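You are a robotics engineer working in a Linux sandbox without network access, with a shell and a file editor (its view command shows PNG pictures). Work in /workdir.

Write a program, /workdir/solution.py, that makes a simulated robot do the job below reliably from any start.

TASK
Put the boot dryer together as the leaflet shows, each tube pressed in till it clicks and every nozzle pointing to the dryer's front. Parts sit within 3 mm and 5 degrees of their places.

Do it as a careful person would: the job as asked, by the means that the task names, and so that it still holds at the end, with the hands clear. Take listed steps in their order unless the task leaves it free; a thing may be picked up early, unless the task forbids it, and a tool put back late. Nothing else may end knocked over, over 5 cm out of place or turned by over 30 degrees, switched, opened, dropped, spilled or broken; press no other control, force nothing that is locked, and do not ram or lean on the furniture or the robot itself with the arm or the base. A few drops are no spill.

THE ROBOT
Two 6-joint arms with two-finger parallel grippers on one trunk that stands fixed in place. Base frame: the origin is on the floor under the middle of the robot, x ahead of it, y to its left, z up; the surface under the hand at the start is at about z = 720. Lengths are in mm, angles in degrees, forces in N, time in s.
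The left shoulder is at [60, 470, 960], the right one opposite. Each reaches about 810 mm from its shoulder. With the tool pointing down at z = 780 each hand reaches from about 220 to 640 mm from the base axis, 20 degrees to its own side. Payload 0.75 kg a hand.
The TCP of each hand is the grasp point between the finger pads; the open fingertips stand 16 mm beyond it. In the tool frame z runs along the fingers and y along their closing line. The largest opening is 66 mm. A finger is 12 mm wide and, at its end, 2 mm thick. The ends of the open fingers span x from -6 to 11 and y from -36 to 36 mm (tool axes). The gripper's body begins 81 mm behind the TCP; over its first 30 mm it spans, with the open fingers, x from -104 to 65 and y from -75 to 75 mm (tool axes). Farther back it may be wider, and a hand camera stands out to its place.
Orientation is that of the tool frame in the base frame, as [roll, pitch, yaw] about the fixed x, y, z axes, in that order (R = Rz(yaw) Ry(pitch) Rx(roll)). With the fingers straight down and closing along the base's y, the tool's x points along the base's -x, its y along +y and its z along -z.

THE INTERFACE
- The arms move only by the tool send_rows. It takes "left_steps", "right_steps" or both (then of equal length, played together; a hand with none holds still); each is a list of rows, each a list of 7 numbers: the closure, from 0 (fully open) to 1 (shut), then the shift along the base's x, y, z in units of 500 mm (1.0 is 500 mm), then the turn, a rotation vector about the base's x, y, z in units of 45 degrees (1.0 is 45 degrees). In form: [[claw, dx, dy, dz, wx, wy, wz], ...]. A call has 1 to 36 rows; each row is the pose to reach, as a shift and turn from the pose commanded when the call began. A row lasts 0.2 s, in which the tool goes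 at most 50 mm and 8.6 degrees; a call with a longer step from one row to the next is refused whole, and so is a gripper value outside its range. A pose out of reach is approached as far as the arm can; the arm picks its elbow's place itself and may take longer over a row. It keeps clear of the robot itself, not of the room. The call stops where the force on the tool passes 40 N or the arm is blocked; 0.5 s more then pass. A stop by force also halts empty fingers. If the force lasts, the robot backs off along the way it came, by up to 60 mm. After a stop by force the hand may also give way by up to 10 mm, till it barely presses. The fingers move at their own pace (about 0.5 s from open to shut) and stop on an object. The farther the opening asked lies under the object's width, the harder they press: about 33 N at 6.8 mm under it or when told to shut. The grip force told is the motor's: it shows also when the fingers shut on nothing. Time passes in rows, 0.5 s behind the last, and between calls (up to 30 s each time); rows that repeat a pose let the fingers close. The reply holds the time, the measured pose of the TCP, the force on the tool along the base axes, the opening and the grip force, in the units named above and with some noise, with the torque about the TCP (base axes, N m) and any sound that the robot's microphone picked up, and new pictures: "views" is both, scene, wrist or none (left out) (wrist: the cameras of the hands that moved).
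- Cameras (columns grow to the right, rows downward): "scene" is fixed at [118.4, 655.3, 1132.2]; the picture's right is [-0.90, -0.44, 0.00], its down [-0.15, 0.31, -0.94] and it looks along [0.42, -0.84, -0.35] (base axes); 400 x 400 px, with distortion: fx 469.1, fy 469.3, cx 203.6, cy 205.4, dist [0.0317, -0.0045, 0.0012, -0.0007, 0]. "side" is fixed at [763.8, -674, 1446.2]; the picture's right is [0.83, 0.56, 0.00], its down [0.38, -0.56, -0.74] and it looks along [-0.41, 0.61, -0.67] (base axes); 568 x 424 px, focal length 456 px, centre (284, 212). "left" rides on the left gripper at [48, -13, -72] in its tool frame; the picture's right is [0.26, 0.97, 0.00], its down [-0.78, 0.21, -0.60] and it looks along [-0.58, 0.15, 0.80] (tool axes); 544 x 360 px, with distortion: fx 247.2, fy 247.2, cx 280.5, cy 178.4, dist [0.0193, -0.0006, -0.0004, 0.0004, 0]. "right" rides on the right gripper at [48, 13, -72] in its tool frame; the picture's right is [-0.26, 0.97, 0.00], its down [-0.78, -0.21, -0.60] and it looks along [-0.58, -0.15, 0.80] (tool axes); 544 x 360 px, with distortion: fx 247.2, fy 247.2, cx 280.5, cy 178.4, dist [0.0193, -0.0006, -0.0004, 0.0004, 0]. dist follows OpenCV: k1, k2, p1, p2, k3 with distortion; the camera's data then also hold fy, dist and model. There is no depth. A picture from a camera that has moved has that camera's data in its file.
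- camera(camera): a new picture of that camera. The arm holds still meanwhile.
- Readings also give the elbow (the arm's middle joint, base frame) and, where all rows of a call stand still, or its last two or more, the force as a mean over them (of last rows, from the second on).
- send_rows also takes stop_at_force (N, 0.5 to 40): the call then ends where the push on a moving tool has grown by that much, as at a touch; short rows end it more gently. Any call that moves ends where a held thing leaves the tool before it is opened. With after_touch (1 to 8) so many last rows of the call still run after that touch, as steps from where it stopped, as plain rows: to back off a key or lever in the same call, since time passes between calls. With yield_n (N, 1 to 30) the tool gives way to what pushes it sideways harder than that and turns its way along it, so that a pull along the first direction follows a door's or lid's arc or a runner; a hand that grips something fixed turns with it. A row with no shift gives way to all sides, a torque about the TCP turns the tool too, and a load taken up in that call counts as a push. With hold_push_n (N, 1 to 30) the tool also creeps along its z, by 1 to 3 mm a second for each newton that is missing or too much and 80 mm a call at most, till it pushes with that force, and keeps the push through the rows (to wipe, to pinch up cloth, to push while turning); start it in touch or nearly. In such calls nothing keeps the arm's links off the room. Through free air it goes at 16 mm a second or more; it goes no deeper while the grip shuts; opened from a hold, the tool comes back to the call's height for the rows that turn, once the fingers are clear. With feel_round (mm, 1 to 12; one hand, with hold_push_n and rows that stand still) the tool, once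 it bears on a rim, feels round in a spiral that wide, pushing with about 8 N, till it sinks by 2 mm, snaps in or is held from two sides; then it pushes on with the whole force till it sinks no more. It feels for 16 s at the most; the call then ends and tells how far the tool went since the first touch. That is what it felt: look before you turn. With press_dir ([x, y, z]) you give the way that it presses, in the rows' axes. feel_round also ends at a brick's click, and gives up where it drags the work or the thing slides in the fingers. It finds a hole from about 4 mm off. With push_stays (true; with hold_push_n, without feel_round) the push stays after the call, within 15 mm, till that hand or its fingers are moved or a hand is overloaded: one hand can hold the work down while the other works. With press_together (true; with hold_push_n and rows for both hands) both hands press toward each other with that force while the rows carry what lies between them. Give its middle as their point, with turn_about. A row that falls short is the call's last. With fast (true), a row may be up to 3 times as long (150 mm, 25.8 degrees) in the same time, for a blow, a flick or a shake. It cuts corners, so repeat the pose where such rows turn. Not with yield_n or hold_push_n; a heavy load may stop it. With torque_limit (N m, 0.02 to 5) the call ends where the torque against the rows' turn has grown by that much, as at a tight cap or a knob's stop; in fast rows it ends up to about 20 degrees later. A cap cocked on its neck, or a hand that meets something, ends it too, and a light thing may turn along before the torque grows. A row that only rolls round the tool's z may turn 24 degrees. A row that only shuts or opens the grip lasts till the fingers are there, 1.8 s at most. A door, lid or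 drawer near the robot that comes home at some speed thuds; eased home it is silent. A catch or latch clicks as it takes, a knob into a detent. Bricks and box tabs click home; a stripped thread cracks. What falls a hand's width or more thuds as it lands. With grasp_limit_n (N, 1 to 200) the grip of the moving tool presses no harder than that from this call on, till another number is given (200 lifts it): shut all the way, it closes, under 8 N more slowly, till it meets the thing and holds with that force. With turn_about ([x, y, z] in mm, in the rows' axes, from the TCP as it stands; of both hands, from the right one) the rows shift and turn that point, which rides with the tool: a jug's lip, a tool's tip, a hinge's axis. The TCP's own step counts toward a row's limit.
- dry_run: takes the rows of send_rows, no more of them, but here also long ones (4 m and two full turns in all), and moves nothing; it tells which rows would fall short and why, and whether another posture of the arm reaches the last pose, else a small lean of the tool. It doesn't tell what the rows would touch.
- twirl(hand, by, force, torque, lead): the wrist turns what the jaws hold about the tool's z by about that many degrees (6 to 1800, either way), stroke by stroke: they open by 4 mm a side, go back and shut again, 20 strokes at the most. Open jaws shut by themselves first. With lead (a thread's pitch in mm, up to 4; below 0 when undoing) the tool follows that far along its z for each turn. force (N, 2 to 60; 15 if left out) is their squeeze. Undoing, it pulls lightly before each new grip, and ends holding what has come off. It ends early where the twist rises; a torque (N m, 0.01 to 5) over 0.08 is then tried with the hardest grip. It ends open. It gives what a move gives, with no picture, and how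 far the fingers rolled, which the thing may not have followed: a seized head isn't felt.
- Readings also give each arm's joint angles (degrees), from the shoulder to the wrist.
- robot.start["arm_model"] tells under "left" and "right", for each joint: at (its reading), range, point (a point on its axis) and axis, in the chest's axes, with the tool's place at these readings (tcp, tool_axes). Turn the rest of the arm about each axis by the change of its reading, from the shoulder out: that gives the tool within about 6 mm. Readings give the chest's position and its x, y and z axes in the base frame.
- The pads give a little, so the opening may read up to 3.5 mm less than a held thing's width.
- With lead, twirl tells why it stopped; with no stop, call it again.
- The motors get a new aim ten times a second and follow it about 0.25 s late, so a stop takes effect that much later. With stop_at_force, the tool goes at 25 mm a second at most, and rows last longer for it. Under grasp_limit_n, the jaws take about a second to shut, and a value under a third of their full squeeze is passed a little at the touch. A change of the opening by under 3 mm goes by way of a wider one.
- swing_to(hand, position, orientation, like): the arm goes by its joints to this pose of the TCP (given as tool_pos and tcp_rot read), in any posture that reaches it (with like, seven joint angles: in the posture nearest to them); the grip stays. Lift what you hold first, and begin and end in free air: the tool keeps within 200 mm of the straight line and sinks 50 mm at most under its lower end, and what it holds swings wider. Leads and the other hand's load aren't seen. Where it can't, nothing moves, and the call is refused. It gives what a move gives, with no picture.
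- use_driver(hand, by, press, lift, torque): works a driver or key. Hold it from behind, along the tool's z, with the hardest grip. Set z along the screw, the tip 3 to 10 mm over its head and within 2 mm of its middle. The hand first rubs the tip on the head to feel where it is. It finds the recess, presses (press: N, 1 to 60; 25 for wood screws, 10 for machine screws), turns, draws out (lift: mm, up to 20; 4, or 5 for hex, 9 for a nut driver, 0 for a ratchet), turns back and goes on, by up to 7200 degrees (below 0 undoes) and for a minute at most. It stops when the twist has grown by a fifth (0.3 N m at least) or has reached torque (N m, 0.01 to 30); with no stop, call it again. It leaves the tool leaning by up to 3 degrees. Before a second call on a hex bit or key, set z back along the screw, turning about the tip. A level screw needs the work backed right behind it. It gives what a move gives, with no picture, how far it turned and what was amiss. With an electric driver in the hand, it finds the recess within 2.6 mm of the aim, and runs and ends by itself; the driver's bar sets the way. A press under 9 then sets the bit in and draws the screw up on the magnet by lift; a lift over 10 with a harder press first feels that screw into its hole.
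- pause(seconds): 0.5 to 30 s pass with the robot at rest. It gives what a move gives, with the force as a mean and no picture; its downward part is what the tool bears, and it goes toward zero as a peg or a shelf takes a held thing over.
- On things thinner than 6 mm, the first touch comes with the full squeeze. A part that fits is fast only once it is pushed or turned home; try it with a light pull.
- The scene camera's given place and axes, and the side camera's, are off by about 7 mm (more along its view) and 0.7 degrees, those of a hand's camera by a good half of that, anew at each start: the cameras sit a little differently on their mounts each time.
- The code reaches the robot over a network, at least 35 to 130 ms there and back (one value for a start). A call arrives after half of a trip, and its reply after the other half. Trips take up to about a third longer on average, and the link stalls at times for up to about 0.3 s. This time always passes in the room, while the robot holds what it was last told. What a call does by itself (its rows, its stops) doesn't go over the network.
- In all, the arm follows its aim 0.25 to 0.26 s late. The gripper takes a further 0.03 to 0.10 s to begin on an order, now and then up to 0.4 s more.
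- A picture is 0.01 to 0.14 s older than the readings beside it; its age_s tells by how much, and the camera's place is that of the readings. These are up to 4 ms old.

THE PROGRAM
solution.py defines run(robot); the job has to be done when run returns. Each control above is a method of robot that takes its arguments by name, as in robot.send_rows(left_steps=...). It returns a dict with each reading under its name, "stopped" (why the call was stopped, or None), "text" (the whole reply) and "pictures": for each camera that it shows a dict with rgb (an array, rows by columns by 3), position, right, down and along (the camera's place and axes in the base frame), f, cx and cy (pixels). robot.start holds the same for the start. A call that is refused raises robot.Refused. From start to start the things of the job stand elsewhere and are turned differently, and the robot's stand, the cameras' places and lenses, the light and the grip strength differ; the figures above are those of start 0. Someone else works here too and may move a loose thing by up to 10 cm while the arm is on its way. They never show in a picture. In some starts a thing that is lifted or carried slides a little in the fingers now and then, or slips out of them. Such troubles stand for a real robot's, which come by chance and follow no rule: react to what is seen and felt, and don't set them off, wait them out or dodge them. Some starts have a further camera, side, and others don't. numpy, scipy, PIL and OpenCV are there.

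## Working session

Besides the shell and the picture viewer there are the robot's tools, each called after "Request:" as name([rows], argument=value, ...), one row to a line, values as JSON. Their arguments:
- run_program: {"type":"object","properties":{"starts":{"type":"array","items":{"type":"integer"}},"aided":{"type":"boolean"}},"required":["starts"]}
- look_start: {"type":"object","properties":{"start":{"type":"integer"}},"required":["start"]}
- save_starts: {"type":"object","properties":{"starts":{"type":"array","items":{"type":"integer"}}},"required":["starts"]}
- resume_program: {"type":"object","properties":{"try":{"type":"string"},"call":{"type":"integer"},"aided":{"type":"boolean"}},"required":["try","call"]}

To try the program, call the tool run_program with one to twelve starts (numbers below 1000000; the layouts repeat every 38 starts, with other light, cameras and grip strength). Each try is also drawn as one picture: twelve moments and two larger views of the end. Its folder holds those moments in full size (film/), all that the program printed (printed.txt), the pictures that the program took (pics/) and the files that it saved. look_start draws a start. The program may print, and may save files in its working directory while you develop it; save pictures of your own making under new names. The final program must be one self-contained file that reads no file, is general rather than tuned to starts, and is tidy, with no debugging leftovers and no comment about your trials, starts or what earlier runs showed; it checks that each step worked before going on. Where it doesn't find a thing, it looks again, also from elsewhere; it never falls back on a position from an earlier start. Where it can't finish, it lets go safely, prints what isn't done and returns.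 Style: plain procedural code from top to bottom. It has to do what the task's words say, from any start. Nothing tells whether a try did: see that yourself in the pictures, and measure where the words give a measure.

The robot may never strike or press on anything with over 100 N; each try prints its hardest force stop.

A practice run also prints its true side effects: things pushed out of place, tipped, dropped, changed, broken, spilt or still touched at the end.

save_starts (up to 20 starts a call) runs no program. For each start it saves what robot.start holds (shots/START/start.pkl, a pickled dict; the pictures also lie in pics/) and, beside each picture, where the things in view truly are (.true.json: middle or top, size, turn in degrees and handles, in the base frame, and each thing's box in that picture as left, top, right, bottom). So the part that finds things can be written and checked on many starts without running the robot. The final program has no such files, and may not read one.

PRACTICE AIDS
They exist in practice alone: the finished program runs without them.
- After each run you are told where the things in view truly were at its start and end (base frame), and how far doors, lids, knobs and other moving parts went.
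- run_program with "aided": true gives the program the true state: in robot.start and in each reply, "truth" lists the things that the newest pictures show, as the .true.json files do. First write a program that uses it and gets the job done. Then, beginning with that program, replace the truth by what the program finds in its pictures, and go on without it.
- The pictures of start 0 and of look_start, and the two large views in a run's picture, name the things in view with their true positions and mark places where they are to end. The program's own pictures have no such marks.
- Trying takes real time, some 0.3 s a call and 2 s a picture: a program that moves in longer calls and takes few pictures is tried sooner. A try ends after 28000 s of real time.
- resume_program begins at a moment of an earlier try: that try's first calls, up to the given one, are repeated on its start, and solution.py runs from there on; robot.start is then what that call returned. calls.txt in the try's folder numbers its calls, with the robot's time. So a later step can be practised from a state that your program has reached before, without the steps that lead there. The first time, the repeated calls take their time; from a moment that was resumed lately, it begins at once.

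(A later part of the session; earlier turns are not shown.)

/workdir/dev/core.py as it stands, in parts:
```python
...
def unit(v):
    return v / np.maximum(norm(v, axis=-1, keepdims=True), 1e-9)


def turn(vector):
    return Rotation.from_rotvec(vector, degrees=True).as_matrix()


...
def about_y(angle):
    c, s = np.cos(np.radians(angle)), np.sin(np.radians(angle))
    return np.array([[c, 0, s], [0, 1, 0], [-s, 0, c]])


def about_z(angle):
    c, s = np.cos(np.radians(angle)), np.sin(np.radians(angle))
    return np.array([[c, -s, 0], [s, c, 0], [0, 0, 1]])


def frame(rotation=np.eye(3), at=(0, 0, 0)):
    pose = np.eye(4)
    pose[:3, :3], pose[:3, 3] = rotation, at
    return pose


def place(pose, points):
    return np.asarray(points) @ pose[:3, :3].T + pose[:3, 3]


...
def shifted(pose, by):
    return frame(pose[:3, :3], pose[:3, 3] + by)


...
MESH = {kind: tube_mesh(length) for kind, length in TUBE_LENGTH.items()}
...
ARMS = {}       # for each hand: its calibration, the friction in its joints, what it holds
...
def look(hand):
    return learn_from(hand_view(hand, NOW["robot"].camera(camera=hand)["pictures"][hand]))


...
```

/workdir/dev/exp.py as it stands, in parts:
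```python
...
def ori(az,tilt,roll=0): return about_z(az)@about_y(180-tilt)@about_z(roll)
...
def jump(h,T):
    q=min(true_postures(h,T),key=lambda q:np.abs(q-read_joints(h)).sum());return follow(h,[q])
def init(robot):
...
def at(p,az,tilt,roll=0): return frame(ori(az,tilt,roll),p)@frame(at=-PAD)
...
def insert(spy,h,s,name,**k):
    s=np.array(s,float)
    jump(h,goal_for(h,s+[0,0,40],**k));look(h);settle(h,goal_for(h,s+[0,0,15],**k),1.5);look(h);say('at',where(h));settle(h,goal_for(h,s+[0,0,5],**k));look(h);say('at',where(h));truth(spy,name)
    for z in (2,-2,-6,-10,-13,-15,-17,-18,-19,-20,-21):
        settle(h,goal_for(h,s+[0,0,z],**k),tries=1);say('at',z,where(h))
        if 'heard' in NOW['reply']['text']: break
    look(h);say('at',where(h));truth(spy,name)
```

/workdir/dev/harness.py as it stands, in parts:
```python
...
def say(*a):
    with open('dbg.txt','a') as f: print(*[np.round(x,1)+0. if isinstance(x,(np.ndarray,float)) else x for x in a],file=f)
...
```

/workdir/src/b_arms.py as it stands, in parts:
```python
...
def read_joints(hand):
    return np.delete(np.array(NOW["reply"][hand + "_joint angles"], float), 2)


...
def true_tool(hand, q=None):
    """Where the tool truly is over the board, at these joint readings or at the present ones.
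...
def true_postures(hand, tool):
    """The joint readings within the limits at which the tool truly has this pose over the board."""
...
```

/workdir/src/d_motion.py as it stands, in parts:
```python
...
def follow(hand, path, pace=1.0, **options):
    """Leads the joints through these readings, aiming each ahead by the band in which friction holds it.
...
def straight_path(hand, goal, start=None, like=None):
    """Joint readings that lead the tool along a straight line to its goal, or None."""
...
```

View /workdir/v/g.jpg

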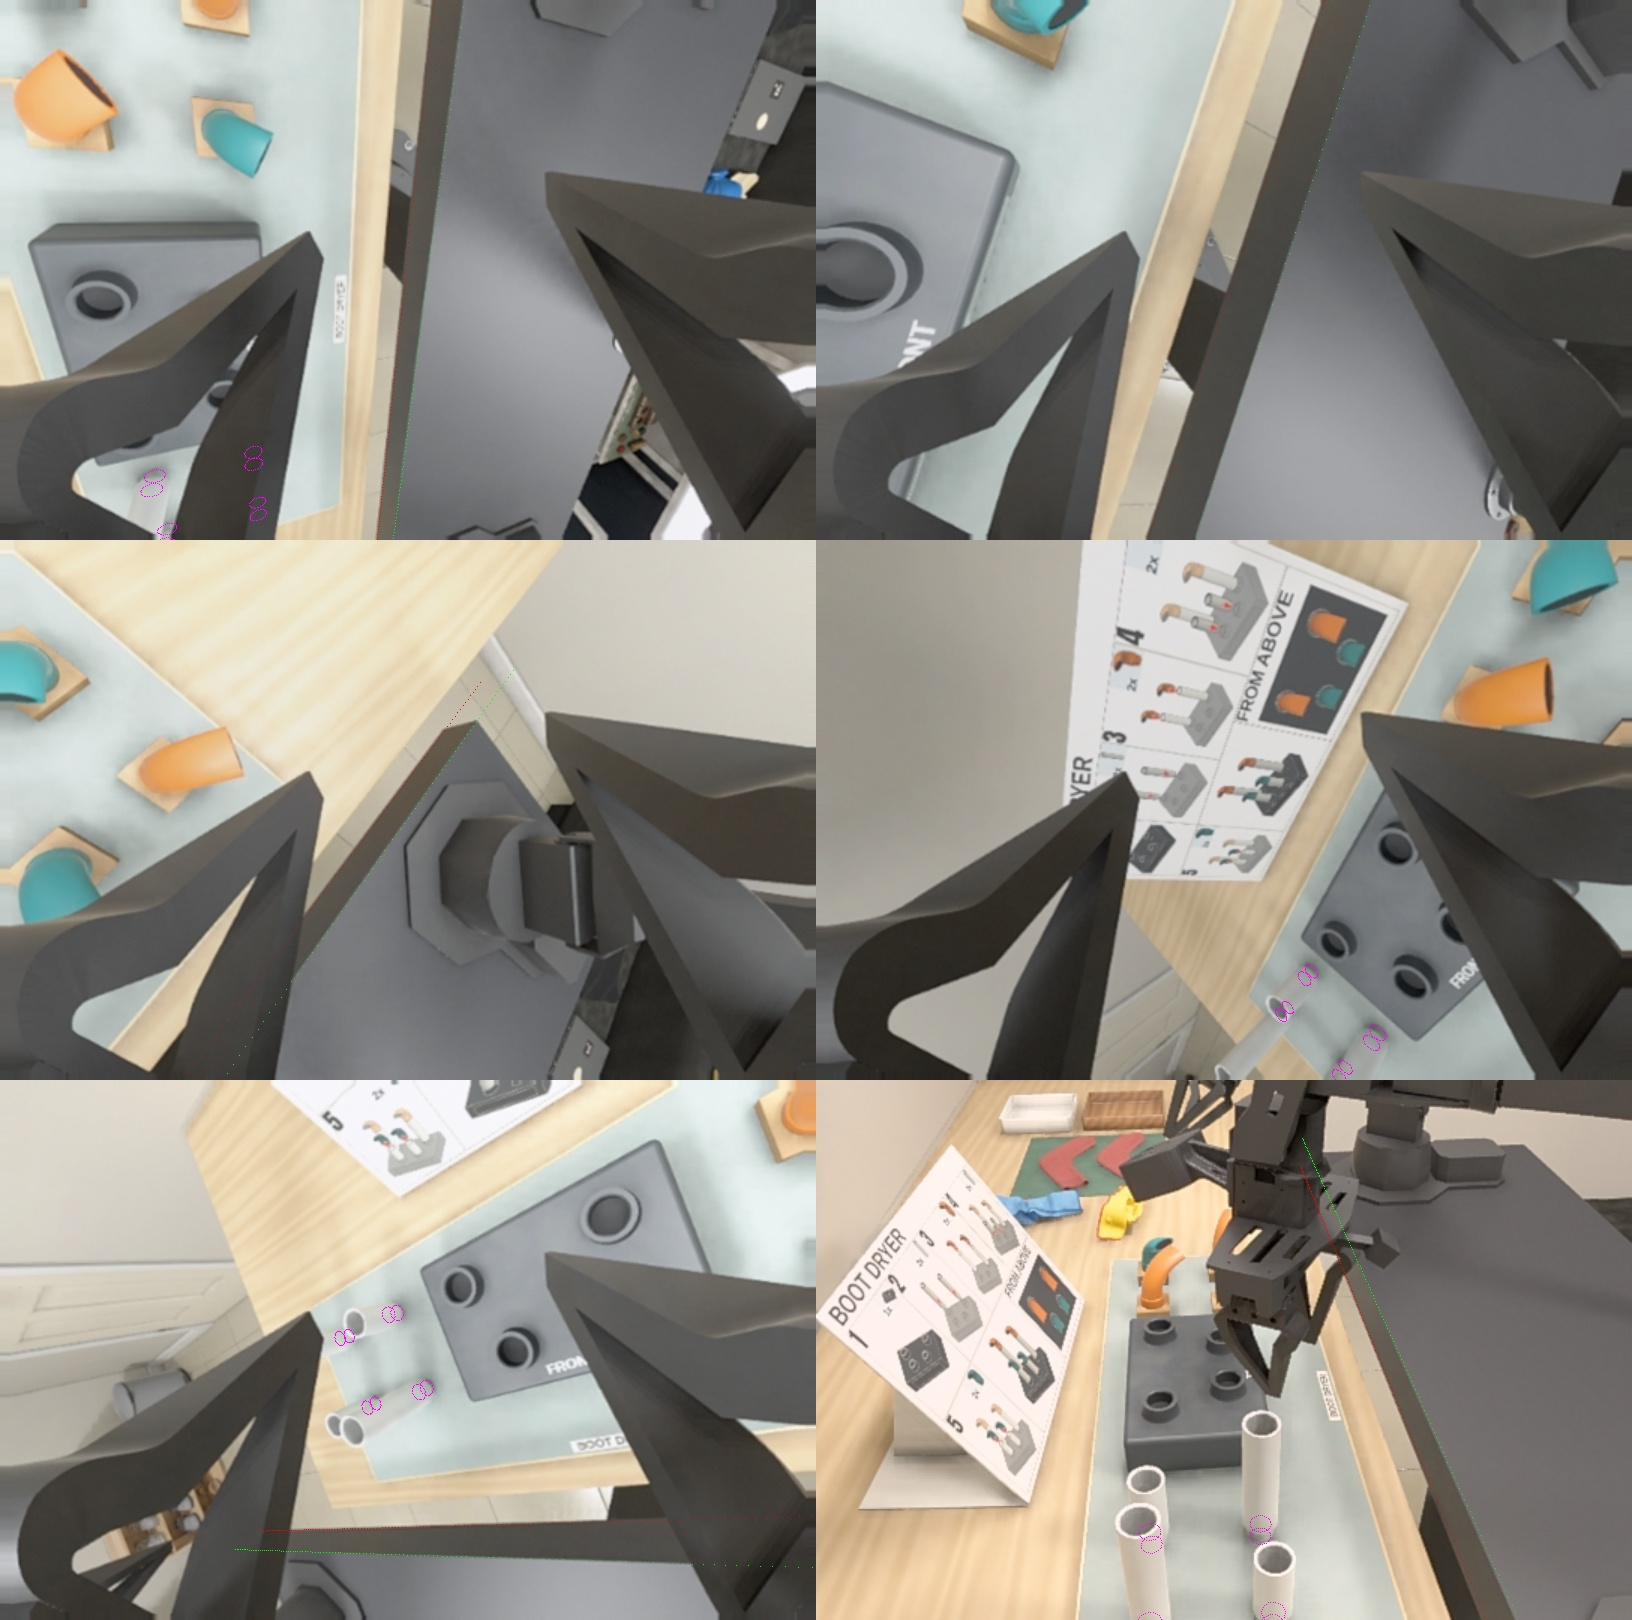

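```bash
cd /workdir; cat > tools/grips.py <<'E'
import sys;sys.path.insert(0,'/workdir/dev')
from exp import *
def dense(m,n=4):
    f=m['points'][m['faces']];s=np.linspace(0,1,n,endpoint=False)[:,None,None]
    return (f[:,0]*(1-s)+f[:,3]*s).reshape(-1,3)
for kind in ('orange','teal'):
  P=dense(MESH[kind]);P=P[P[:,2]>31]
  for hgt in (24,28):
    print(kind,hgt,'rows tilt, cols rel azimuth (0 = from front): gap to finger / min z of points in the palm zone')
    print('    ',*[f'{a:9d}' for a in range(0,181,15)])
    for tilt in (0,15,30,40,50,60,70,80):
        row=[]
        for az in range(0,181,15):
            p=place(inv(at((0,0,hgt),az,tilt)),P);z=p[:,2]
            lo=np.interp(z,[-72,-50,-40,16],[-22,-24,-21.6,-1.9]);hi=np.interp(z,[-72,-50,-40,16],[22,24,19,7.8]);face=18+np.interp(z,[-72,-40,16],[6.5,4.6,0])
            d=np.max([lo-p[:,0],p[:,0]-hi,face-np.abs(p[:,1]),z-16],axis=0)
            k=(p[:,0]>-32)&(p[:,0]<66)
            row.append(f'{d[z<-8].min() if (z<-8).any() else 99:5.1f}/{-z[k].min():3.0f}')
        print(f'{tilt:4d}',*row)
E
python tools/grips.py
```

```text
orange 24 rows tilt, cols rel azimuth (0 = from front): gap to finger / min z of points in the palm zone
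             0        15        30        45        60        75        90       105       120       135       150       165       180
   0   2.9/ 63  -1.9/ 63  -6.9/ 63 -12.5/ 63 -19.2/ 63 -23.9/ 63 -23.6/ 63 -23.4/ 63 -23.0/ 63 -15.6/ 63  -9.4/ 61  -3.4/ 61   2.9/ 60
  15   2.8/ 73  -5.3/ 73 -13.1/ 72 -20.9/ 70 -23.4/ 68 -23.4/ 65 -23.6/ 62 -20.2/ 59 -13.3/ 56  -8.3/ 52  -4.1/ 50  -0.3/ 48   2.8/ 48
  30   2.7/ 78  -8.7/ 78 -19.0/ 77 -21.2/ 74 -21.0/ 71 -21.5/ 66 -15.0/ 60  -9.1/ 53  -4.9/ 47  -1.9/ 42   0.1/ 38   1.6/ 36   2.6/ 36
  40   2.6/ 78  -8.7/ 78 -15.0/ 77 -15.7/ 75 -15.5/ 70 -12.1/ 64  -6.3/ 56  -2.7/ 47  -0.4/ 40   0.9/ 35   1.6/ 31   2.2/ 29   2.6/ 29
  50   2.6/ 75  -7.5/ 76  -8.9/ 76  -8.8/ 73  -7.1/ 67  -2.2/ 60   0.9/ 50   2.4/ 39   2.5/ 33   2.7/ 28   2.5/ 25   2.3/ 23   3.4/ 22
  60   3.3/ 70   0.2/ 72  -0.3/ 72   0.7/ 69   3.6/ 63   5.6/ 47   5.4/ 36   4.7/ 30   4.1/ 26   3.3/ 22   3.4/ 19   3.1/ 17   4.8/ 17
  70   4.7/ 61   4.4/ 62   4.9/ 42   5.7/ 37   7.0/ 34   6.8/ 30   6.5/ 27   5.9/ 23   5.2/ 19   4.1/ 16   4.6/ 14   6.5/ 13   7.0/ 13
  80   6.8/ 23   7.3/ 23   6.2/ 23   7.2/ 23   7.9/ 22   8.5/ 21   7.7/ 19   7.8/ 16   6.8/ 14   7.3/ 12   6.9/ 12   9.3/ 12  10.0/ 12
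orange 28 rows tilt, cols rel azimuth (0 = from front): gap to finger / min z of points in the palm zone
             0        15        30        45        60        75        90       105       120       135       150       165       180
   0   2.6/ 59  -1.2/ 59  -6.0/ 59 -12.2/ 59 -19.5/ 59 -23.4/ 59 -23.9/ 59 -23.7/ 59 -23.4/ 59 -15.7/ 59  -9.4/ 57  -3.2/ 57   2.6/ 56
  15   2.7/ 69  -5.4/ 69 -13.0/ 68 -20.4/ 66 -23.7/ 64 -23.8/ 62 -23.9/ 58 -21.1/ 55 -13.6/ 52  -8.4/ 49  -4.2/ 46  -0.3/ 44   2.6/ 44
  30   2.5/ 74  -8.9/ 74 -19.2/ 73 -21.6/ 71 -21.2/ 67 -22.2/ 62 -17.0/ 56  -9.8/ 50  -5.7/ 43  -2.2/ 39  -0.2/ 35   1.3/ 33   2.4/ 33
  40   2.5/ 75  -8.9/ 75 -17.3/ 74 -16.4/ 72 -16.7/ 67 -15.0/ 61  -8.1/ 53  -3.8/ 44  -1.3/ 37   0.4/ 32   1.2/ 29   1.8/ 27   2.4/ 26
  50   2.3/ 73  -9.0/ 73 -10.5/ 73 -10.5/ 70 -10.4/ 65  -4.9/ 57  -0.7/ 48   1.1/ 37   1.7/ 31   2.0/ 26   1.9/ 23   2.6/ 21   3.1/ 20
  60   3.1/ 68  -2.2/ 70  -2.9/ 70  -2.9/ 67   0.2/ 61   3.6/ 52   4.0/ 37   3.6/ 29   3.2/ 24   2.9/ 20   2.7/ 17   3.9/ 15   4.6/ 15
  70   4.6/ 60   3.9/ 64   4.7/ 63   6.3/ 58   6.4/ 40   6.0/ 32   5.5/ 27   5.3/ 22   4.2/ 18   3.9/ 15   4.2/ 13   6.1/ 12   9.5/ 11
  80   6.7/ 27   5.6/ 27   6.4/ 27   7.1/ 26   8.4/ 24   7.8/ 22   6.9/ 19   7.1/ 16   5.9/ 13   6.8/ 11   8.5/ 11  10.5/ 11  12.9/ 11
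teal 24 rows tilt, cols rel azimuth (0 = from front): gap to finger / min z of points in the palm zone
             0        15        30        45        60        75        90       105       120       135       150       165       180
   0   2.6/ 49  -1.8/ 49  -5.9/ 49 -11.6/ 49 -15.9/ 49 -14.2/ 49 -11.7/ 49 -12.6/ 49 -15.5/ 49 -15.0/ 49  -9.8/ 49  -3.9/ 49   2.3/ 49
  15   2.3/ 55  -5.5/ 55 -11.4/ 54 -15.0/ 54 -14.4/ 52 -12.4/ 51 -11.8/ 49 -14.2/ 47 -14.7/ 44  -9.0/ 43  -4.7/ 41  -1.0/ 41   2.4/ 40
  30   2.5/ 57  -5.4/ 57 -11.4/ 57 -12.2/ 56 -10.2/ 54  -9.5/ 51 -11.3/ 48 -11.6/ 43  -6.4/ 39  -2.9/ 36  -0.7/ 34   1.0/ 32   2.3/ 32
  40   2.3/ 56  -5.5/ 56  -9.6/ 57  -7.6/ 56  -7.1/ 54  -8.1/ 50 -10.1/ 45  -5.0/ 39  -1.6/ 35  -0.0/ 31   1.1/ 29   1.8/ 27   2.2/ 27
  50   2.3/ 53  -5.6/ 54  -4.9/ 55  -4.7/ 54  -4.9/ 52  -5.6/ 47  -2.4/ 41   0.7/ 35   1.8/ 30   2.1/ 26   2.2/ 24   2.2/ 22   3.1/ 22
  60   2.2/ 48  -1.0/ 50   0.4/ 52   0.9/ 51  -0.5/ 48   1.1/ 43   3.9/ 36   4.2/ 29   3.7/ 24   3.3/ 21   3.2/ 19   2.9/ 18   4.6/ 17
  70   4.4/ 41   5.0/ 45   4.2/ 47   5.3/ 46   6.3/ 43   6.9/ 37   6.2/ 28   5.4/ 23   5.0/ 19   4.0/ 17   4.8/ 15   4.5/ 14   6.8/ 14
  80   7.0/ 35   7.0/ 33   5.8/ 32   6.7/ 29   7.1/ 26   8.5/ 23   7.6/ 20   7.1/ 16   6.7/ 14   5.7/ 13   6.8/ 12   9.1/ 12   9.6/ 12
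teal 28 rows tilt, cols rel azimuth (0 = from front): gap to finger / min z of points in the palm zone
             0        15        30        45        60        75        90       105       120       135       150       165       180
   0   2.3/ 45  -1.7/ 45  -6.0/ 45 -10.8/ 45 -16.2/ 45 -14.2/ 45 -12.0/ 45 -12.9/ 45 -15.6/ 45 -15.3/ 45  -9.3/ 45  -3.7/ 45   2.0/ 45
  15   2.1/ 51  -5.2/ 51 -11.4/ 50 -15.3/ 50 -14.7/ 48 -12.1/ 47 -12.0/ 45 -14.5/ 43 -14.6/ 40  -8.9/ 39  -4.5/ 37  -1.1/ 37   2.1/ 36
  30   2.2/ 53  -5.6/ 53 -11.7/ 53 -12.5/ 53 -10.9/ 51 -10.3/ 48 -11.6/ 44 -12.4/ 40  -6.7/ 36  -3.3/ 33  -1.0/ 30   0.7/ 29   2.0/ 28
  40   2.1/ 53  -5.7/ 53 -11.1/ 54  -9.0/ 53  -7.6/ 51  -8.4/ 47 -10.8/ 42  -6.2/ 36  -2.6/ 32  -0.7/ 28   0.6/ 26   1.4/ 24   2.0/ 24
  50   2.1/ 50  -5.8/ 51  -6.4/ 52  -4.9/ 52  -5.1/ 49  -6.3/ 45  -4.4/ 39  -0.9/ 32   0.8/ 27   1.2/ 24   1.5/ 21   1.7/ 20   2.9/ 19
  60   2.0/ 46  -2.3/ 48  -2.1/ 50  -1.9/ 49  -1.7/ 46  -1.7/ 41   1.9/ 34   2.8/ 27   2.7/ 22   2.5/ 19   2.5/ 17   3.7/ 16   4.4/ 15
  70   3.9/ 40   3.4/ 44   4.1/ 45   4.2/ 45   3.2/ 41   5.7/ 36   5.3/ 29   4.7/ 21   4.2/ 18   3.4/ 15   4.1/ 14   6.0/ 13   9.4/ 13
  80   6.3/ 34   5.8/ 38   5.9/ 39   6.5/ 38   7.9/ 33   7.4/ 26   6.7/ 20   6.8/ 16   5.6/ 13   6.4/ 12   6.6/ 11   9.1/ 11  12.7/ 11
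```

```bash
cd /workdir; python - <<'E'
import cv2,numpy as np
a=[cv2.imread(f'runs/008_start4/ov_{n:03d}.jpg') for n in (57,117,81,67)]
c=[a[0][0:240,320:620],a[1][0:240,290:590],a[2][0:240,280:580],a[3][0:240,270:570]]
c=[cv2.resize(x,None,fx=2.6,fy=2.6,interpolation=cv2.INTER_CUBIC) for x in c]
cv2.imwrite('v/o.jpg',np.vstack([np.hstack(c[:2]),np.hstack(c[2:])]),[1,93])
E
cat dev/geo2.py | head -30; cat dev/G.json; python - <<'E'
import pickle
L=pickle.load(open('/workdir/runs/005_start4/log.pkl','rb'));print(len(L),type(L[0]),[k for k in L[1]] if isinstance(L[1],dict) else [type(x) for x in L[1]])
E
```

```text
from geo import *
import json
VS=pickle.load(open('dev/vs.pkl','rb'))
keys=[k for k in G if k not in('sd','nsr','wz','sch','src')]
g=dict(G)
for it,sig in enumerate([3,3,2,2,2,1.5,1.5,1,1,1,.8,.8]):
    M=meshes(g);dM=[meshes({**g,k:g[k]+.01}) for k in keys]
    dV={n:np.stack([(d[n]['V']-M[n]['V'])/.01 for d in dM],-1) for n in M}
    H=np.eye(len(keys))*2;b=np.zeros(len(keys));keep=[];qs=[]
    for v in VS:
        cs=conts(v,M,v['C']);c=cat(cs);d,w=search(v,c,sig);J=jac(v,c['P'],c['n']);Ri=v['C'][:3,:3].T
        dP=np.concatenate([(Ri@x['T'][:3,:3])@(dV[x['k']][x['i'][:,0]]*(1-x['t'])[:,None,None]+dV[x['k']][x['i'][:,1]]*x['t'][:,None,None]) for x in cs])
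        Jg=np.einsum('pi,pik->pk',J[:,:3],dP)
        Hc=np.linalg.inv(J.T@(J*w[:,None])+np.eye(6)*.1);Hcg=J.T@(Jg*w[:,None]);bc=J.T@(w*d)
        H+=Jg.T@(Jg*w[:,None])-Hcg.T@Hc@Hcg;b+=Jg.T@(w*d)-Hcg.T@Hc@bc;keep.append((Hc,Hcg,bc));qs.append(w.mean())
    x=np.linalg.solve(H,b)
    for k,a in zip(keys,x): g[k]+=a
    for v,(Hc,Hcg,bc) in zip(VS,keep): v['C']=v['C']@inv(step(Hc@(bc-Hcg@x)))
    print(sig,np.mean(qs))
print({k:round(float(a),2) for k,a in g.items()})
json.dump({k:round(float(a),2) for k,a in g.items()},open('dev/G.json','w'));pickle.dump(VS,open('dev/vs.pkl','wb'))
M=meshes(g);ims=[draw(v,conts(v,M,v['C'],2),3)[:540] for v in VS if v['run']=='005_start4' and v['i'] in(5,10,13)]
cv2.imwrite('v/a.png',np.vstack(ims))
{"ba": 84.77, "bb": 124.73, "br": 7.14, "bz0": 5.72, "bz": 57.13, "sfx": -39.88, "sfy": 44.96, "srx": 42.13, "sry": 74.97, "sro": 20.96, "sri": 15.18, "sz": 74.89, "sd": 17.0, "tr": 18.63, "tri": 15.15, "tsr": 14.83, "tsh": 16.73, "ha": 24.98, "hz": 18.44, "nsr": 14.5, "nz0": 16.41, "ncr": 18.44, "ncz": 29.55, "nr": 16.88, "o_s0": 2.52, "o_R": 51.85, "o_A": 77.51, "o_s1": 9.93, "o_a": 20.95, "o_b": 6.96, "o_ma": 0.92, "o_mb": 0.57, "t_s0": 6.31, "t_R": 34.51, "t_A": 76.6, "t_s1": 5.82, "t_a": 20.77, "t_b": 6.49, "t_ma": 1.04, "t_mb": 0.79, "wa": 155.58, "wb": 385.58, "wx": -29.85, "wz": 0.0, "srb": 22.9, "src": 16.3, "sch": 1.3, "tL": 156.41, "tS": 91.44}112 <class 'dict'> ['r', 'cmd', 'tag', 'h']
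```

View /workdir/v/o.jpg

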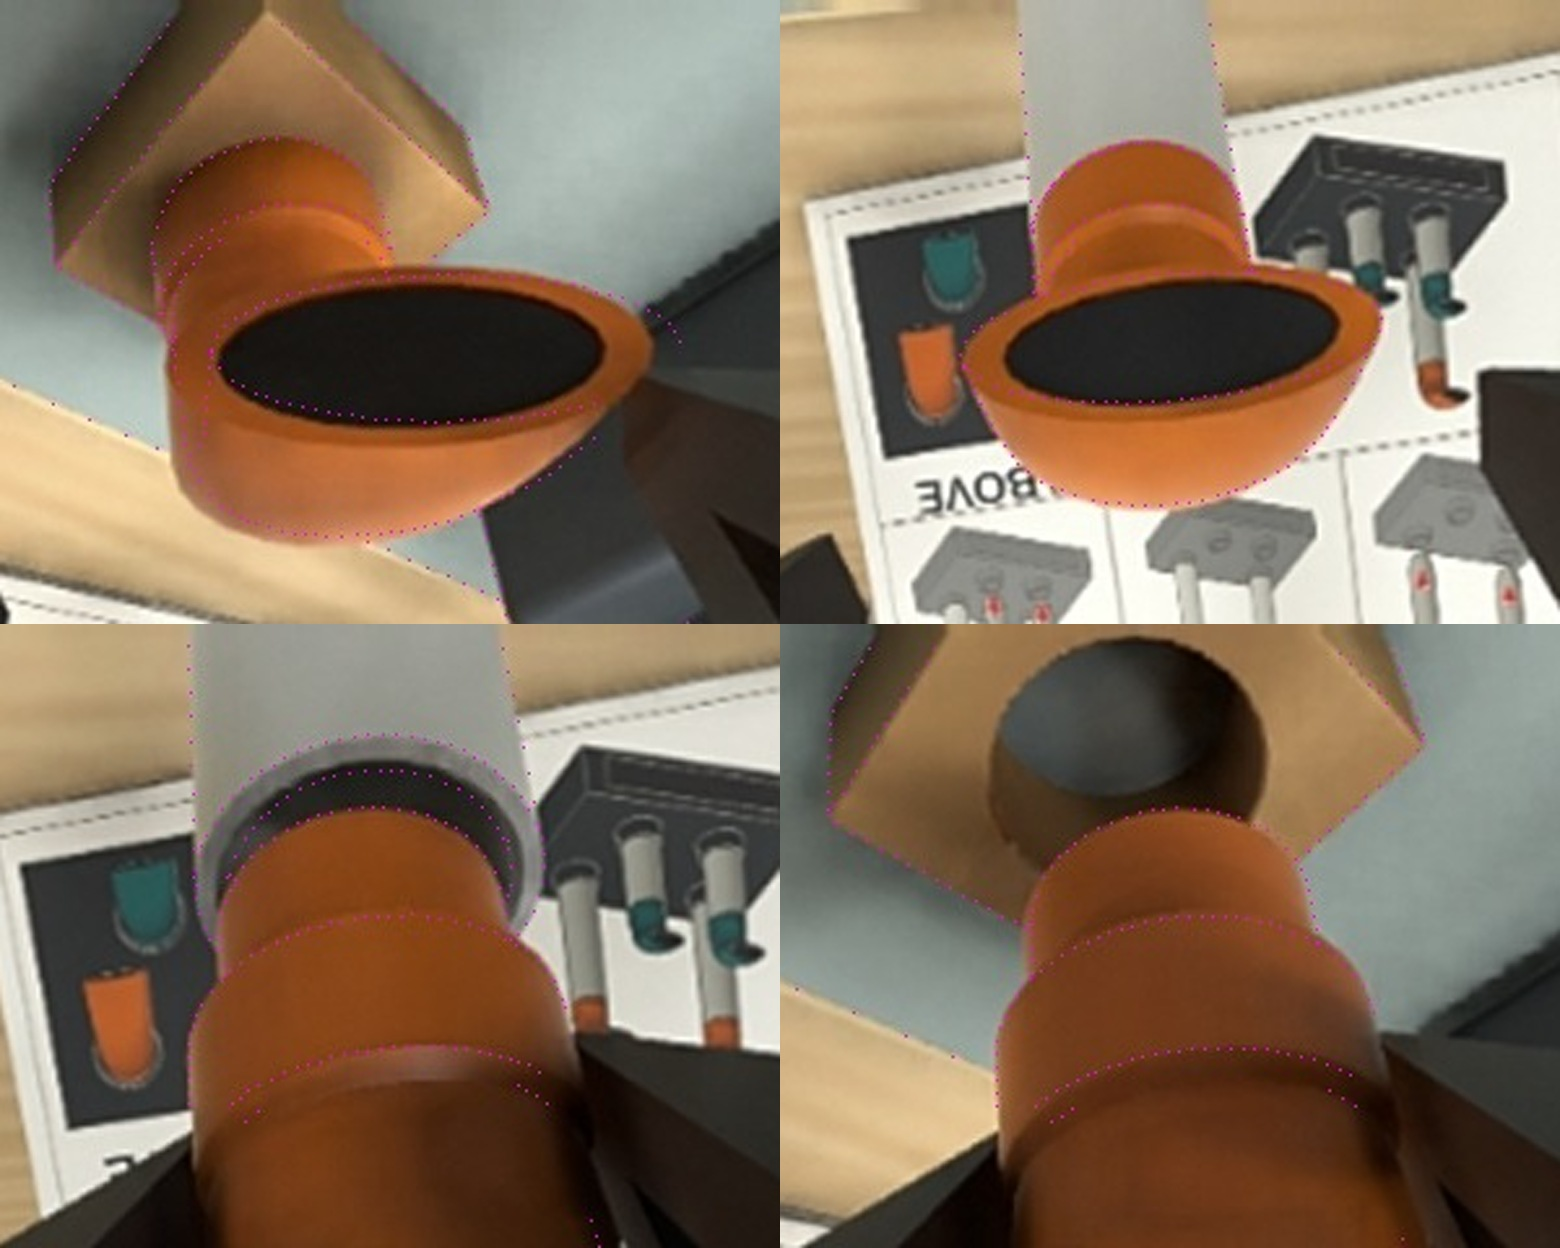

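```bash
cd /workdir; cat >> dev/exp.py <<'E'
def aim(h,eye,target,minz=110):
    eye=np.array(eye,float);z=unit(np.array(target,float)-eye);best=None
    for a in range(0,360,10):
        x=unit(np.cross(z,[.01,.02,1]));R=np.array([x,np.cross(z,x),z]).T@about_z(a)@turn([-18,0,0])
        T=frame(R,eye)@ARMS[h]['mount']
        if place(T,[[0,35,16],[0,-35,16],[66,0,-80],[-118,0,-110],[0,75,-80],[0,-75,-80],[0,0,-200]])[:,2].min()<minz: continue
        for q in true_postures(h,T):
            c=np.abs(q-read_joints(h)).sum()
            if best is None or c<best[0]: best=c,q
    if best is None: say('no aim',eye);return False
    q0=read_joints(h);up=straight_path(h,shifted(true_tool(h),[0,0,50])) or []
    hi=min(true_postures(h,shifted(true_tool(h,best[1]),[0,0,50])) or [best[1]],key=lambda q:np.abs(q-best[1]).sum())
    return follow(h,up+[hi,best[1]])
E
cat > solution.py <<'E'
import sys;sys.path.insert(0,'/workdir/dev')
from exp import *
def run(robot):
    spy=init(robot);log=[]
    def shot(h):
        v=look(h);log.append(dict(rgb=v['rgb'],lens=v['lens'],blind=v['blind'],camera=v['camera'],h=h))
    jump('right',frame(ori(10,0),(-100,-350,330)));shot('right')
    jump('left',frame(ori(-30,-10),(-60,315,300)));shot('left')
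    for t in ((-60,-320,55),(55,-215,55),(55,-320,50),(-60,-215,50)):
        for az,el in ((0,50),(60,55),(120,50),(180,35),(215,30),(260,40),(300,50),(150,35)):
            d=about_z(az)@about_y(-el)@[1,0,0]
            if aim('right',t+d*(175 if el>40 else 190),t,125): shot('right')
    for t in ((-60,215,150),(55,215,90)):
        for az,el in ((100,50),(180,45)):
            d=about_z(az)@about_y(-el)@[1,0,0]
            if aim('left',t+d*150,t,185): shot('left')
    pickle.dump(log,open('env.pkl','wb'))
E
```

```text
(no output)
```

Request:
run_program(starts=[15], aided=true)

```text
start 15: the program ran to its end; ended at 29 s after 12 calls; force stops 0; side effects: none; picture: runs/010_start15/film.png
truly, at the start (base frame, mm): orange nozzle middle [511.0, -204.0, 781.0], turned -55.0 degrees; orange nozzle middle [402.0, -314.0, 781.0], turned -30.0 degrees; teal nozzle middle [520.0, -294.0, 774.0], turned -140.0 degrees; teal nozzle middle [403.0, -192.0, 774.0], turned -115.0 degrees; long dryer tube middle [525.0, 340.0, 809.0], turned -90.0 degrees; long dryer tube middle [410.0, 235.0, 809.0], turned -90.0 degrees; short dryer tube middle [525.0, 235.0, 777.0], turned -90.0 degrees; short dryer tube middle [410.0, 340.0, 777.0], turned -90.0 degrees; boot dryer base middle [470.0, 20.0, 769.0], turned -90.0 degrees; boot dryer work board middle [440.0, 20.0, 735.0], turned -90.0 degrees
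truly, at the end (base frame, mm): orange nozzle middle [511.0, -204.0, 781.0], turned -55.0 degrees; orange nozzle middle [402.0, -314.0, 781.0], turned -30.0 degrees; teal nozzle middle [520.0, -294.0, 774.0], turned -140.0 degrees; teal nozzle middle [403.0, -192.0, 774.0], turned -115.0 degrees; long dryer tube middle [525.0, 340.0, 809.0], turned -90.0 degrees; long dryer tube middle [410.0, 235.0, 809.0], turned -90.0 degrees; short dryer tube middle [525.0, 235.0, 777.0], turned -90.0 degrees; short dryer tube middle [410.0, 340.0, 777.0], turned -90.0 degrees; boot dryer base middle [470.0, 20.0, 769.0], turned -90.0 degrees; boot dryer work board middle [440.0, 20.0, 735.0], turned -90.0 degrees; yellow duster middle [585.0, -548.0, 740.0]; leaflet middle [736.0, 15.0, 853.0], turned -91.0 degrees; blue duster middle [771.0, -555.0, 740.0]
```

```bash
cd /workdir; cat $(ls -d runs/*|tail -1)/dbg.txt | cut -c1-170 | grep -v send_; python - <<'E'
import pickle,cv2,numpy as np,glob
L=pickle.load(open(sorted(glob.glob('/workdir/runs/*/env.pkl'))[-1],'rb'))
ims=[cv2.resize(l['rgb'][:,:,::-1],None,fx=.6,fy=.6) for l in L]
while len(ims)%5: ims.append(ims[0]*0)
cv2.imwrite('/workdir/v/o.jpg',np.vstack([np.hstack(ims[i:i+5]) for i in range(0,len(ims),5)]))
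E
```

```text
mount left 0.9
mount right 0.9
  #0 look l dtool [-0.4 -3.3  0.6  0.  -1.8 -3.1] bo:0.84/47 ba:0.75/161 lo:0.82/138 lo:0.61/114 sh:0.67/84 sh:0.67/84 cpu 2
  #0 look r dtool [ 2.6 -5.7  0.6 -0.7  1.3  2.5] bo:0.83/285 ba:0.82/224 lo:0.67/26 or:0.81/66 or:0.80/41 te:0.62/9 te:0.69/56 cpu 3
  #2 look r dtool [ 0.5  0.5 -1.4 -0.1  0.1  0.1] bo:0.76/218 ba:0.74/72 or:0.65/18 or:0.79/74 te:0.61/65 te:0.70/71 cpu 4
  #4 look l dtool [ 0.9  0.  -0.7  0.3  0.1  0.2] bo:0.88/93 ba:0.92/9 lo:0.84/26 lo:0.79/115 sh:0.72/85 sh:0.81/99 cpu 4
no aim [  52.5 -320.   189.1]
no aim [  -9.8 -233.1  198.4]
no aim [-116.2 -222.6  189.1]
no aim [-215.6 -320.   164. ]
no aim [-194.8 -414.4  150. ]
  #6 look r dtool [ 0.8  0.6 -0.1  0.1 -0.5 -0.1] bo:0.80/363 ba:0.68/221 lo:0.83/44 lo:0.82/36 sh:0.41/27 sh:0.90/8 or:0.68/60 or:0.69/164 te:0.83/93 te:0.81/89 cpu 5
no aim [  -3.8 -417.4  189.1]
no aim [-194.8 -242.2  164. ]
no aim [ 167.5 -215.   189.1]
no aim [ 105.2 -128.1  198.4]
no aim [  -1.2 -117.6  189.1]
no aim [-100.6 -215.   164. ]
no aim [ -79.8 -309.4  150. ]
  #8 look r dtool [-0.3  0.3  0.  -0.1  0.   0. ] bo:0.81/187 ba:0.73/228 lo:0.67/50 lo:0.84/41 sh:0.62/34 sh:0.73/20 or:0.63/162 te:0.79/30 te:0.84/79 cpu 6
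no aim [ 111.2 -312.4  189.1]
no aim [ -79.8 -137.2  164. ]
no aim [ 167.5 -320.   184.1]
no aim [ 105.2 -233.1  193.4]
no aim [  -1.2 -222.6  184.1]
no aim [-100.6 -320.   159. ]
no aim [ -79.8 -414.4  145. ]
no aim [  29.7 -463.3  172.1]
no aim [ 111.2 -417.4  184.1]
no aim [ -79.8 -242.2  159. ]
no aim [  52.5 -215.   184.1]
no aim [  -9.8 -128.1  193.4]
no aim [-116.2 -117.6  184.1]
no aim [-215.6 -215.   159. ]
no aim [-194.8 -309.4  145. ]
no aim [ -85.3 -358.3  172.1]
no aim [  -3.8 -312.4  184.1]
no aim [-194.8 -137.2  159. ]
  #10 look l dtool [-0.9  2.  -0.1 -0.1 -0.7  0.5] bo:0.66/122 ba:0.67/367 lo:0.79/169 lo:0.57/32 sh:0.58/50 or:0.59/44 te:0.36/22 te:0.00/2 cpu 6
  #12 look l dtool [-0.1  0.2  0.2  0.  -0.1  0. ] bo:0.85/23 ba:0.68/120 lo:0.71/163 lo:0.69/131 sh:0.64/52 cpu 7
no aim [ 38.3 310.  204.9]
no aim [-51.1 215.  196.1]
```

View /workdir/v/o.jpg

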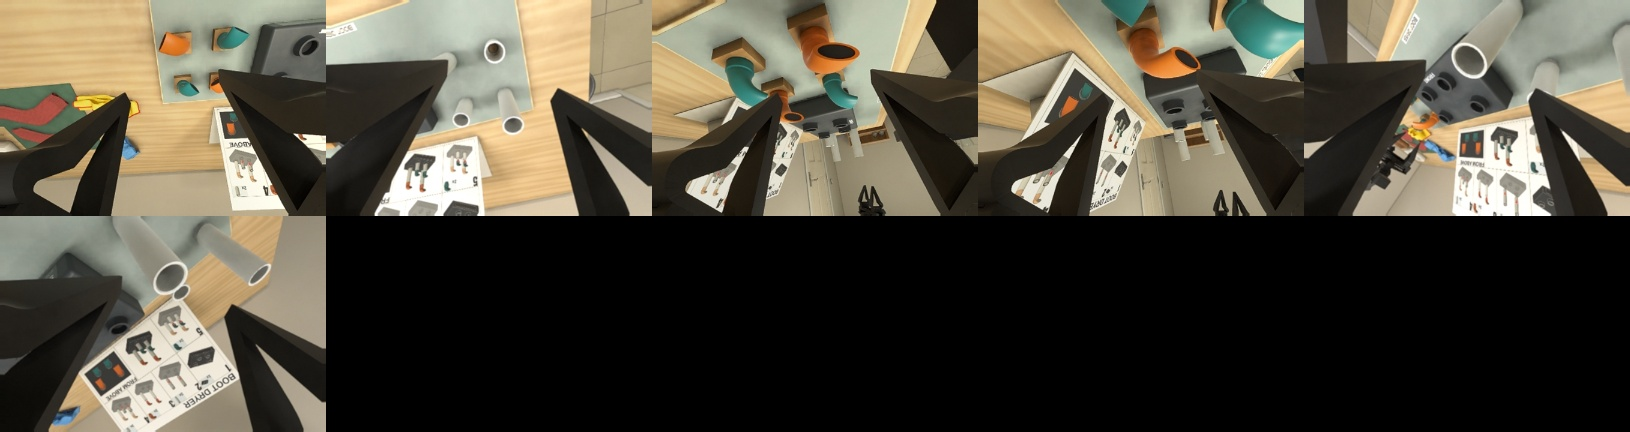

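```bash
cd /workdir; python - <<'E'
s=open('solution.py').read()
a=s.index("    for t in ((-60,-320");b=s.index("    pickle.dump")
s=s[:a]+'''    def go(h,T):
        P=true_postures(h,T)
        if not P: say('no');return
        q=min(P,key=lambda q:np.abs(q-read_joints(h)).sum())
        hi=min(true_postures(h,shifted(T,[0,0,60])) or [q],key=lambda p:np.abs(p-q).sum())
        follow(h,(straight_path(h,shifted(true_tool(h),[0,0,60])) or [])+[hi,q]);shot(h)
    for t in ((-60,-320,55),(55,-215,55),(55,-320,50),(-60,-215,50)):
        for az,tilt in ((-110,10),(-50,25),(0,35),(50,35),(95,35),(150,10)):
            T=frame(ori(az,tilt),t)@frame(at=(-8,0,-80/np.cos(np.radians(tilt))));go('right',T)
    for t,z in (((-60,215,150),45),((55,215,90),100)):
        for az in (-80,-10):
            go('left',frame(ori(az,20),t)@frame(at=(-8,0,-z)))
'''+s[b:]
open('solution.py','w').write(s)
E
```

```text
(no output)
```

Request:
run_program(starts=[15], aided=true)

```text
start 15: the program ran to its end; ended at 196 s after 66 calls; force stops 0; side effects: none; picture: runs/011_start15/film.png
truly, at the start (base frame, mm): orange nozzle middle [511.0, -204.0, 781.0], turned -55.0 degrees; orange nozzle middle [402.0, -314.0, 781.0], turned -30.0 degrees; teal nozzle middle [520.0, -294.0, 774.0], turned -140.0 degrees; teal nozzle middle [403.0, -192.0, 774.0], turned -115.0 degrees; long dryer tube middle [525.0, 340.0, 809.0], turned -90.0 degrees; long dryer tube middle [410.0, 235.0, 809.0], turned -90.0 degrees; short dryer tube middle [525.0, 235.0, 777.0], turned -90.0 degrees; short dryer tube middle [410.0, 340.0, 777.0], turned -90.0 degrees; boot dryer base middle [470.0, 20.0, 769.0], turned -90.0 degrees; boot dryer work board middle [440.0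, 20.0, 735.0], turned -90.0 degrees
truly, at the end (base frame, mm): orange nozzle middle [511.0, -204.0, 781.0], turned -55.0 degrees; orange nozzle middle [402.0, -314.0, 781.0], turned -30.0 degrees; teal nozzle middle [520.0, -294.0, 774.0], turned -140.0 degrees; teal nozzle middle [403.0, -192.0, 774.0], turned -115.0 degrees; long dryer tube middle [525.0, 340.0, 809.0], turned -90.0 degrees; long dryer tube middle [410.0, 235.0, 809.0], turned -90.0 degrees; short dryer tube middle [525.0, 235.0, 777.0], turned -90.0 degrees; short dryer tube middle [410.0, 340.0, 777.0], turned -90.0 degrees; boot dryer base middle [470.0, 20.0, 769.0], turned -90.0 degrees; boot dryer work board middle [440.0, 20.0, 735.0], turned -90.0 degrees; leaflet middle [736.0, 15.0, 853.0], turned -91.0 degrees
```

```bash
cd /workdir; cat $(ls -d runs/*|tail -1)/dbg.txt | cut -c1-170 | grep -v send_; python - <<'E'
import pickle,cv2,numpy as np,glob
L=pickle.load(open(sorted(glob.glob('/workdir/runs/*/env.pkl'))[-1],'rb'))
ims=[cv2.resize(l['rgb'][:,:,::-1],None,fx=.6,fy=.6) for l in L]
while len(ims)%5: ims.append(ims[0]*0)
cv2.imwrite('/workdir/v/o.jpg',np.vstack([np.hstack(ims[i:i+5]) for i in range(0,len(ims),5)]))
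E
```

```text
mount left 0.9
mount right 0.9
  #0 look l dtool [-0.4 -3.3  0.6  0.  -1.8 -3.1] bo:0.84/47 ba:0.75/161 lo:0.82/138 lo:0.61/114 sh:0.67/84 sh:0.67/84 cpu 2
  #0 look r dtool [ 2.6 -5.7  0.6 -0.7  1.3  2.5] bo:0.83/285 ba:0.82/224 lo:0.67/26 or:0.81/66 or:0.80/41 te:0.62/9 te:0.69/56 cpu 3
  #2 look r dtool [ 0.5  0.6 -1.3 -0.1  0.2  0. ] bo:0.77/216 ba:0.77/66 or:0.69/18 or:0.79/72 te:0.63/66 te:0.68/72 cpu 3
  #4 look l dtool [ 0.9 -0.1 -0.6  0.3  0.1  0.2] bo:0.86/94 ba:0.94/9 lo:0.83/26 lo:0.79/116 sh:0.74/84 sh:0.80/101 cpu 4
  #6 look r dtool [ 0.6  1.4  0.2  0.1  0.3 -0.1] bo:0.87/166 or:0.84/161 cpu 4
  #8 look r dtool [0.2 0.2 0.1 0.  0.2 0.1] bo:0.86/212 or:0.71/38 or:0.83/163 te:0.73/84 cpu 4
  #10 look r dtool [-0.1 -0.3 -0.3  0.  -0.1  0. ] bo:0.85/221 ba:0.89/17 or:0.76/37 or:0.70/180 te:0.81/105 te:0.77/63 cpu 5
  #12 look r dtool [ 0.4 -0.5 -0.1  0.  -0.2 -0.3] bo:0.86/353 ba:0.75/73 or:0.74/99 or:0.68/168 te:0.81/97 te:0.83/74 cpu 5
  #14 look r dtool [-0.5  0.1  0.6 -0.1 -0.1  0.1] bo:0.83/295 ba:0.72/223 lo:0.81/44 lo:0.87/36 sh:0.45/28 or:0.59/48 or:0.64/171 te:0.81/121 te:0.83/95 cpu 6
  #17 look r dtool [-0.6  0.1 -0.1 -0.1 -0.1  0. ] bo:0.86/306 ba:0.73/39 or:0.64/130 or:0.83/151 te:0.75/16 te:0.83/85 cpu 6
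  #20 look r dtool [-0.4  0.2  0.2  0.   0.   0. ] bo:0.82/299 ba:0.94/10 or:0.82/171 or:0.80/89 te:0.78/128 te:0.79/89 cpu 7
  #22 look r dtool [-0.3  0.2  0.2  0.   0.   0.1] bo:0.86/242 or:0.78/155 or:0.79/107 te:0.69/47 te:0.82/30 cpu 7
  #24 look r dtool [ 0.   0.3 -0.1 -0.1  0.1  0. ] bo:0.86/162 ba:0.80/77 or:0.78/174 te:0.73/133 cpu 8
  #26 look r dtool [-0.4  0.2 -0.2  0.   0.   0. ] bo:0.83/90 ba:0.82/118 or:0.66/158 te:0.87/57 cpu 8
  #28 look r dtool [-0.2  0.3 -0.3  0.   0.   0. ] bo:0.80/165 ba:0.76/281 lo:0.66/52 lo:0.79/37 sh:0.59/35 sh:0.72/21 or:0.57/184 te:0.80/5 te:0.83/77 cpu 8
  #31 look r dtool [ 0.1 -0.1  0.2  0.1  0.   0. ] bo:0.89/273 ba:0.81/143 or:0.80/152 or:0.81/77 te:0.68/24 te:0.73/48 cpu 9
  #34 look r dtool [-0.2  0.5  0.4 -0.1 -0.1  0. ] bo:0.89/254 or:0.88/34 or:0.78/76 te:0.85/164 te:0.79/41 cpu 9
  #36 look r dtool [ 0.   0.5  0.3  0.  -0.1  0. ] bo:0.89/159 or:0.77/53 te:0.75/150 cpu 10
  #38 look r dtool [-0.1 -0.1  0.   0.   0.1 -0.1] bo:0.87/129 or:0.58/108 te:0.78/155 cpu 10
  #40 look r dtool [0.1 0.  0.2 0.  0.  0.1] bo:0.83/161 ba:0.73/18 or:0.63/80 te:0.78/147 te:0.66/19 cpu 10
  #42 look r dtool [ 0.1 -0.2 -0.2  0.1  0.1  0. ] bo:0.85/259 ba:0.75/230 lo:0.54/42 lo:0.77/31 sh:0.47/27 sh:0.68/13 or:0.63/85 or:0.55/100 te:0.81/143 te:0.81/33 cpu 1
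  #45 look r dtool [ 0.  -0.1  0.   0.   0.   0.1] bo:0.87/412 ba:0.92/29 or:0.62/107 or:0.90/43 te:0.84/142 te:0.90/91 cpu 11
  #48 look r dtool [ 0.  -0.1  0.2  0.1  0.1  0. ] bo:0.89/234 or:0.76/66 or:0.81/119 te:0.63/80 te:0.83/150 cpu 12
  #50 look r dtool [0.  0.1 0.  0.  0.1 0. ] bo:0.87/355 ba:0.98/6 or:0.76/83 or:0.81/77 te:0.71/97 te:0.77/168 cpu 12
  #52 look r dtool [ 0.  -0.1  0.   0.   0.   0. ] bo:0.84/289 ba:0.71/68 or:0.78/114 or:0.70/134 te:0.78/72 te:0.71/167 cpu 13
  #54 look r dtool [0. 0. 0. 0. 0. 0.] lo:0.70/35 sh:0.75/7 cpu 13
  #56 look r dtool [0. 0. 0. 0. 0. 0.]  cpu 13
  #58 look r dtool [0. 0. 0. 0. 0. 0.]  cpu 14
  #60 look l dtool [-0.1  2.2  0.2 -0.1 -0.5  0.4] bo:0.68/111 ba:0.66/394 lo:0.71/183 sh:0.69/129 or:0.59/47 or:0.83/26 te:0.27/26 te:0.64/50 cpu 14
  #62 look l dtool [ 0.   0.   0.1  0.  -0.1 -0.1] bo:0.85/40 ba:0.67/101 lo:0.66/179 lo:0.48/56 sh:0.74/74 sh:0.71/100 cpu 15
  #64 look l dtool [ 0.1  0.4 -0.1  0.  -0.1  0. ] bo:0.78/114 ba:0.72/228 lo:0.73/48 sh:0.87/136 or:0.74/38 or:0.28/3 te:0.49/17 cpu 15
  #66 look l dtool [-0.3  0.1  0.1  0.  -0.1  0. ] bo:0.83/47 ba:0.66/98 lo:0.72/141 sh:0.81/126 cpu 15
```

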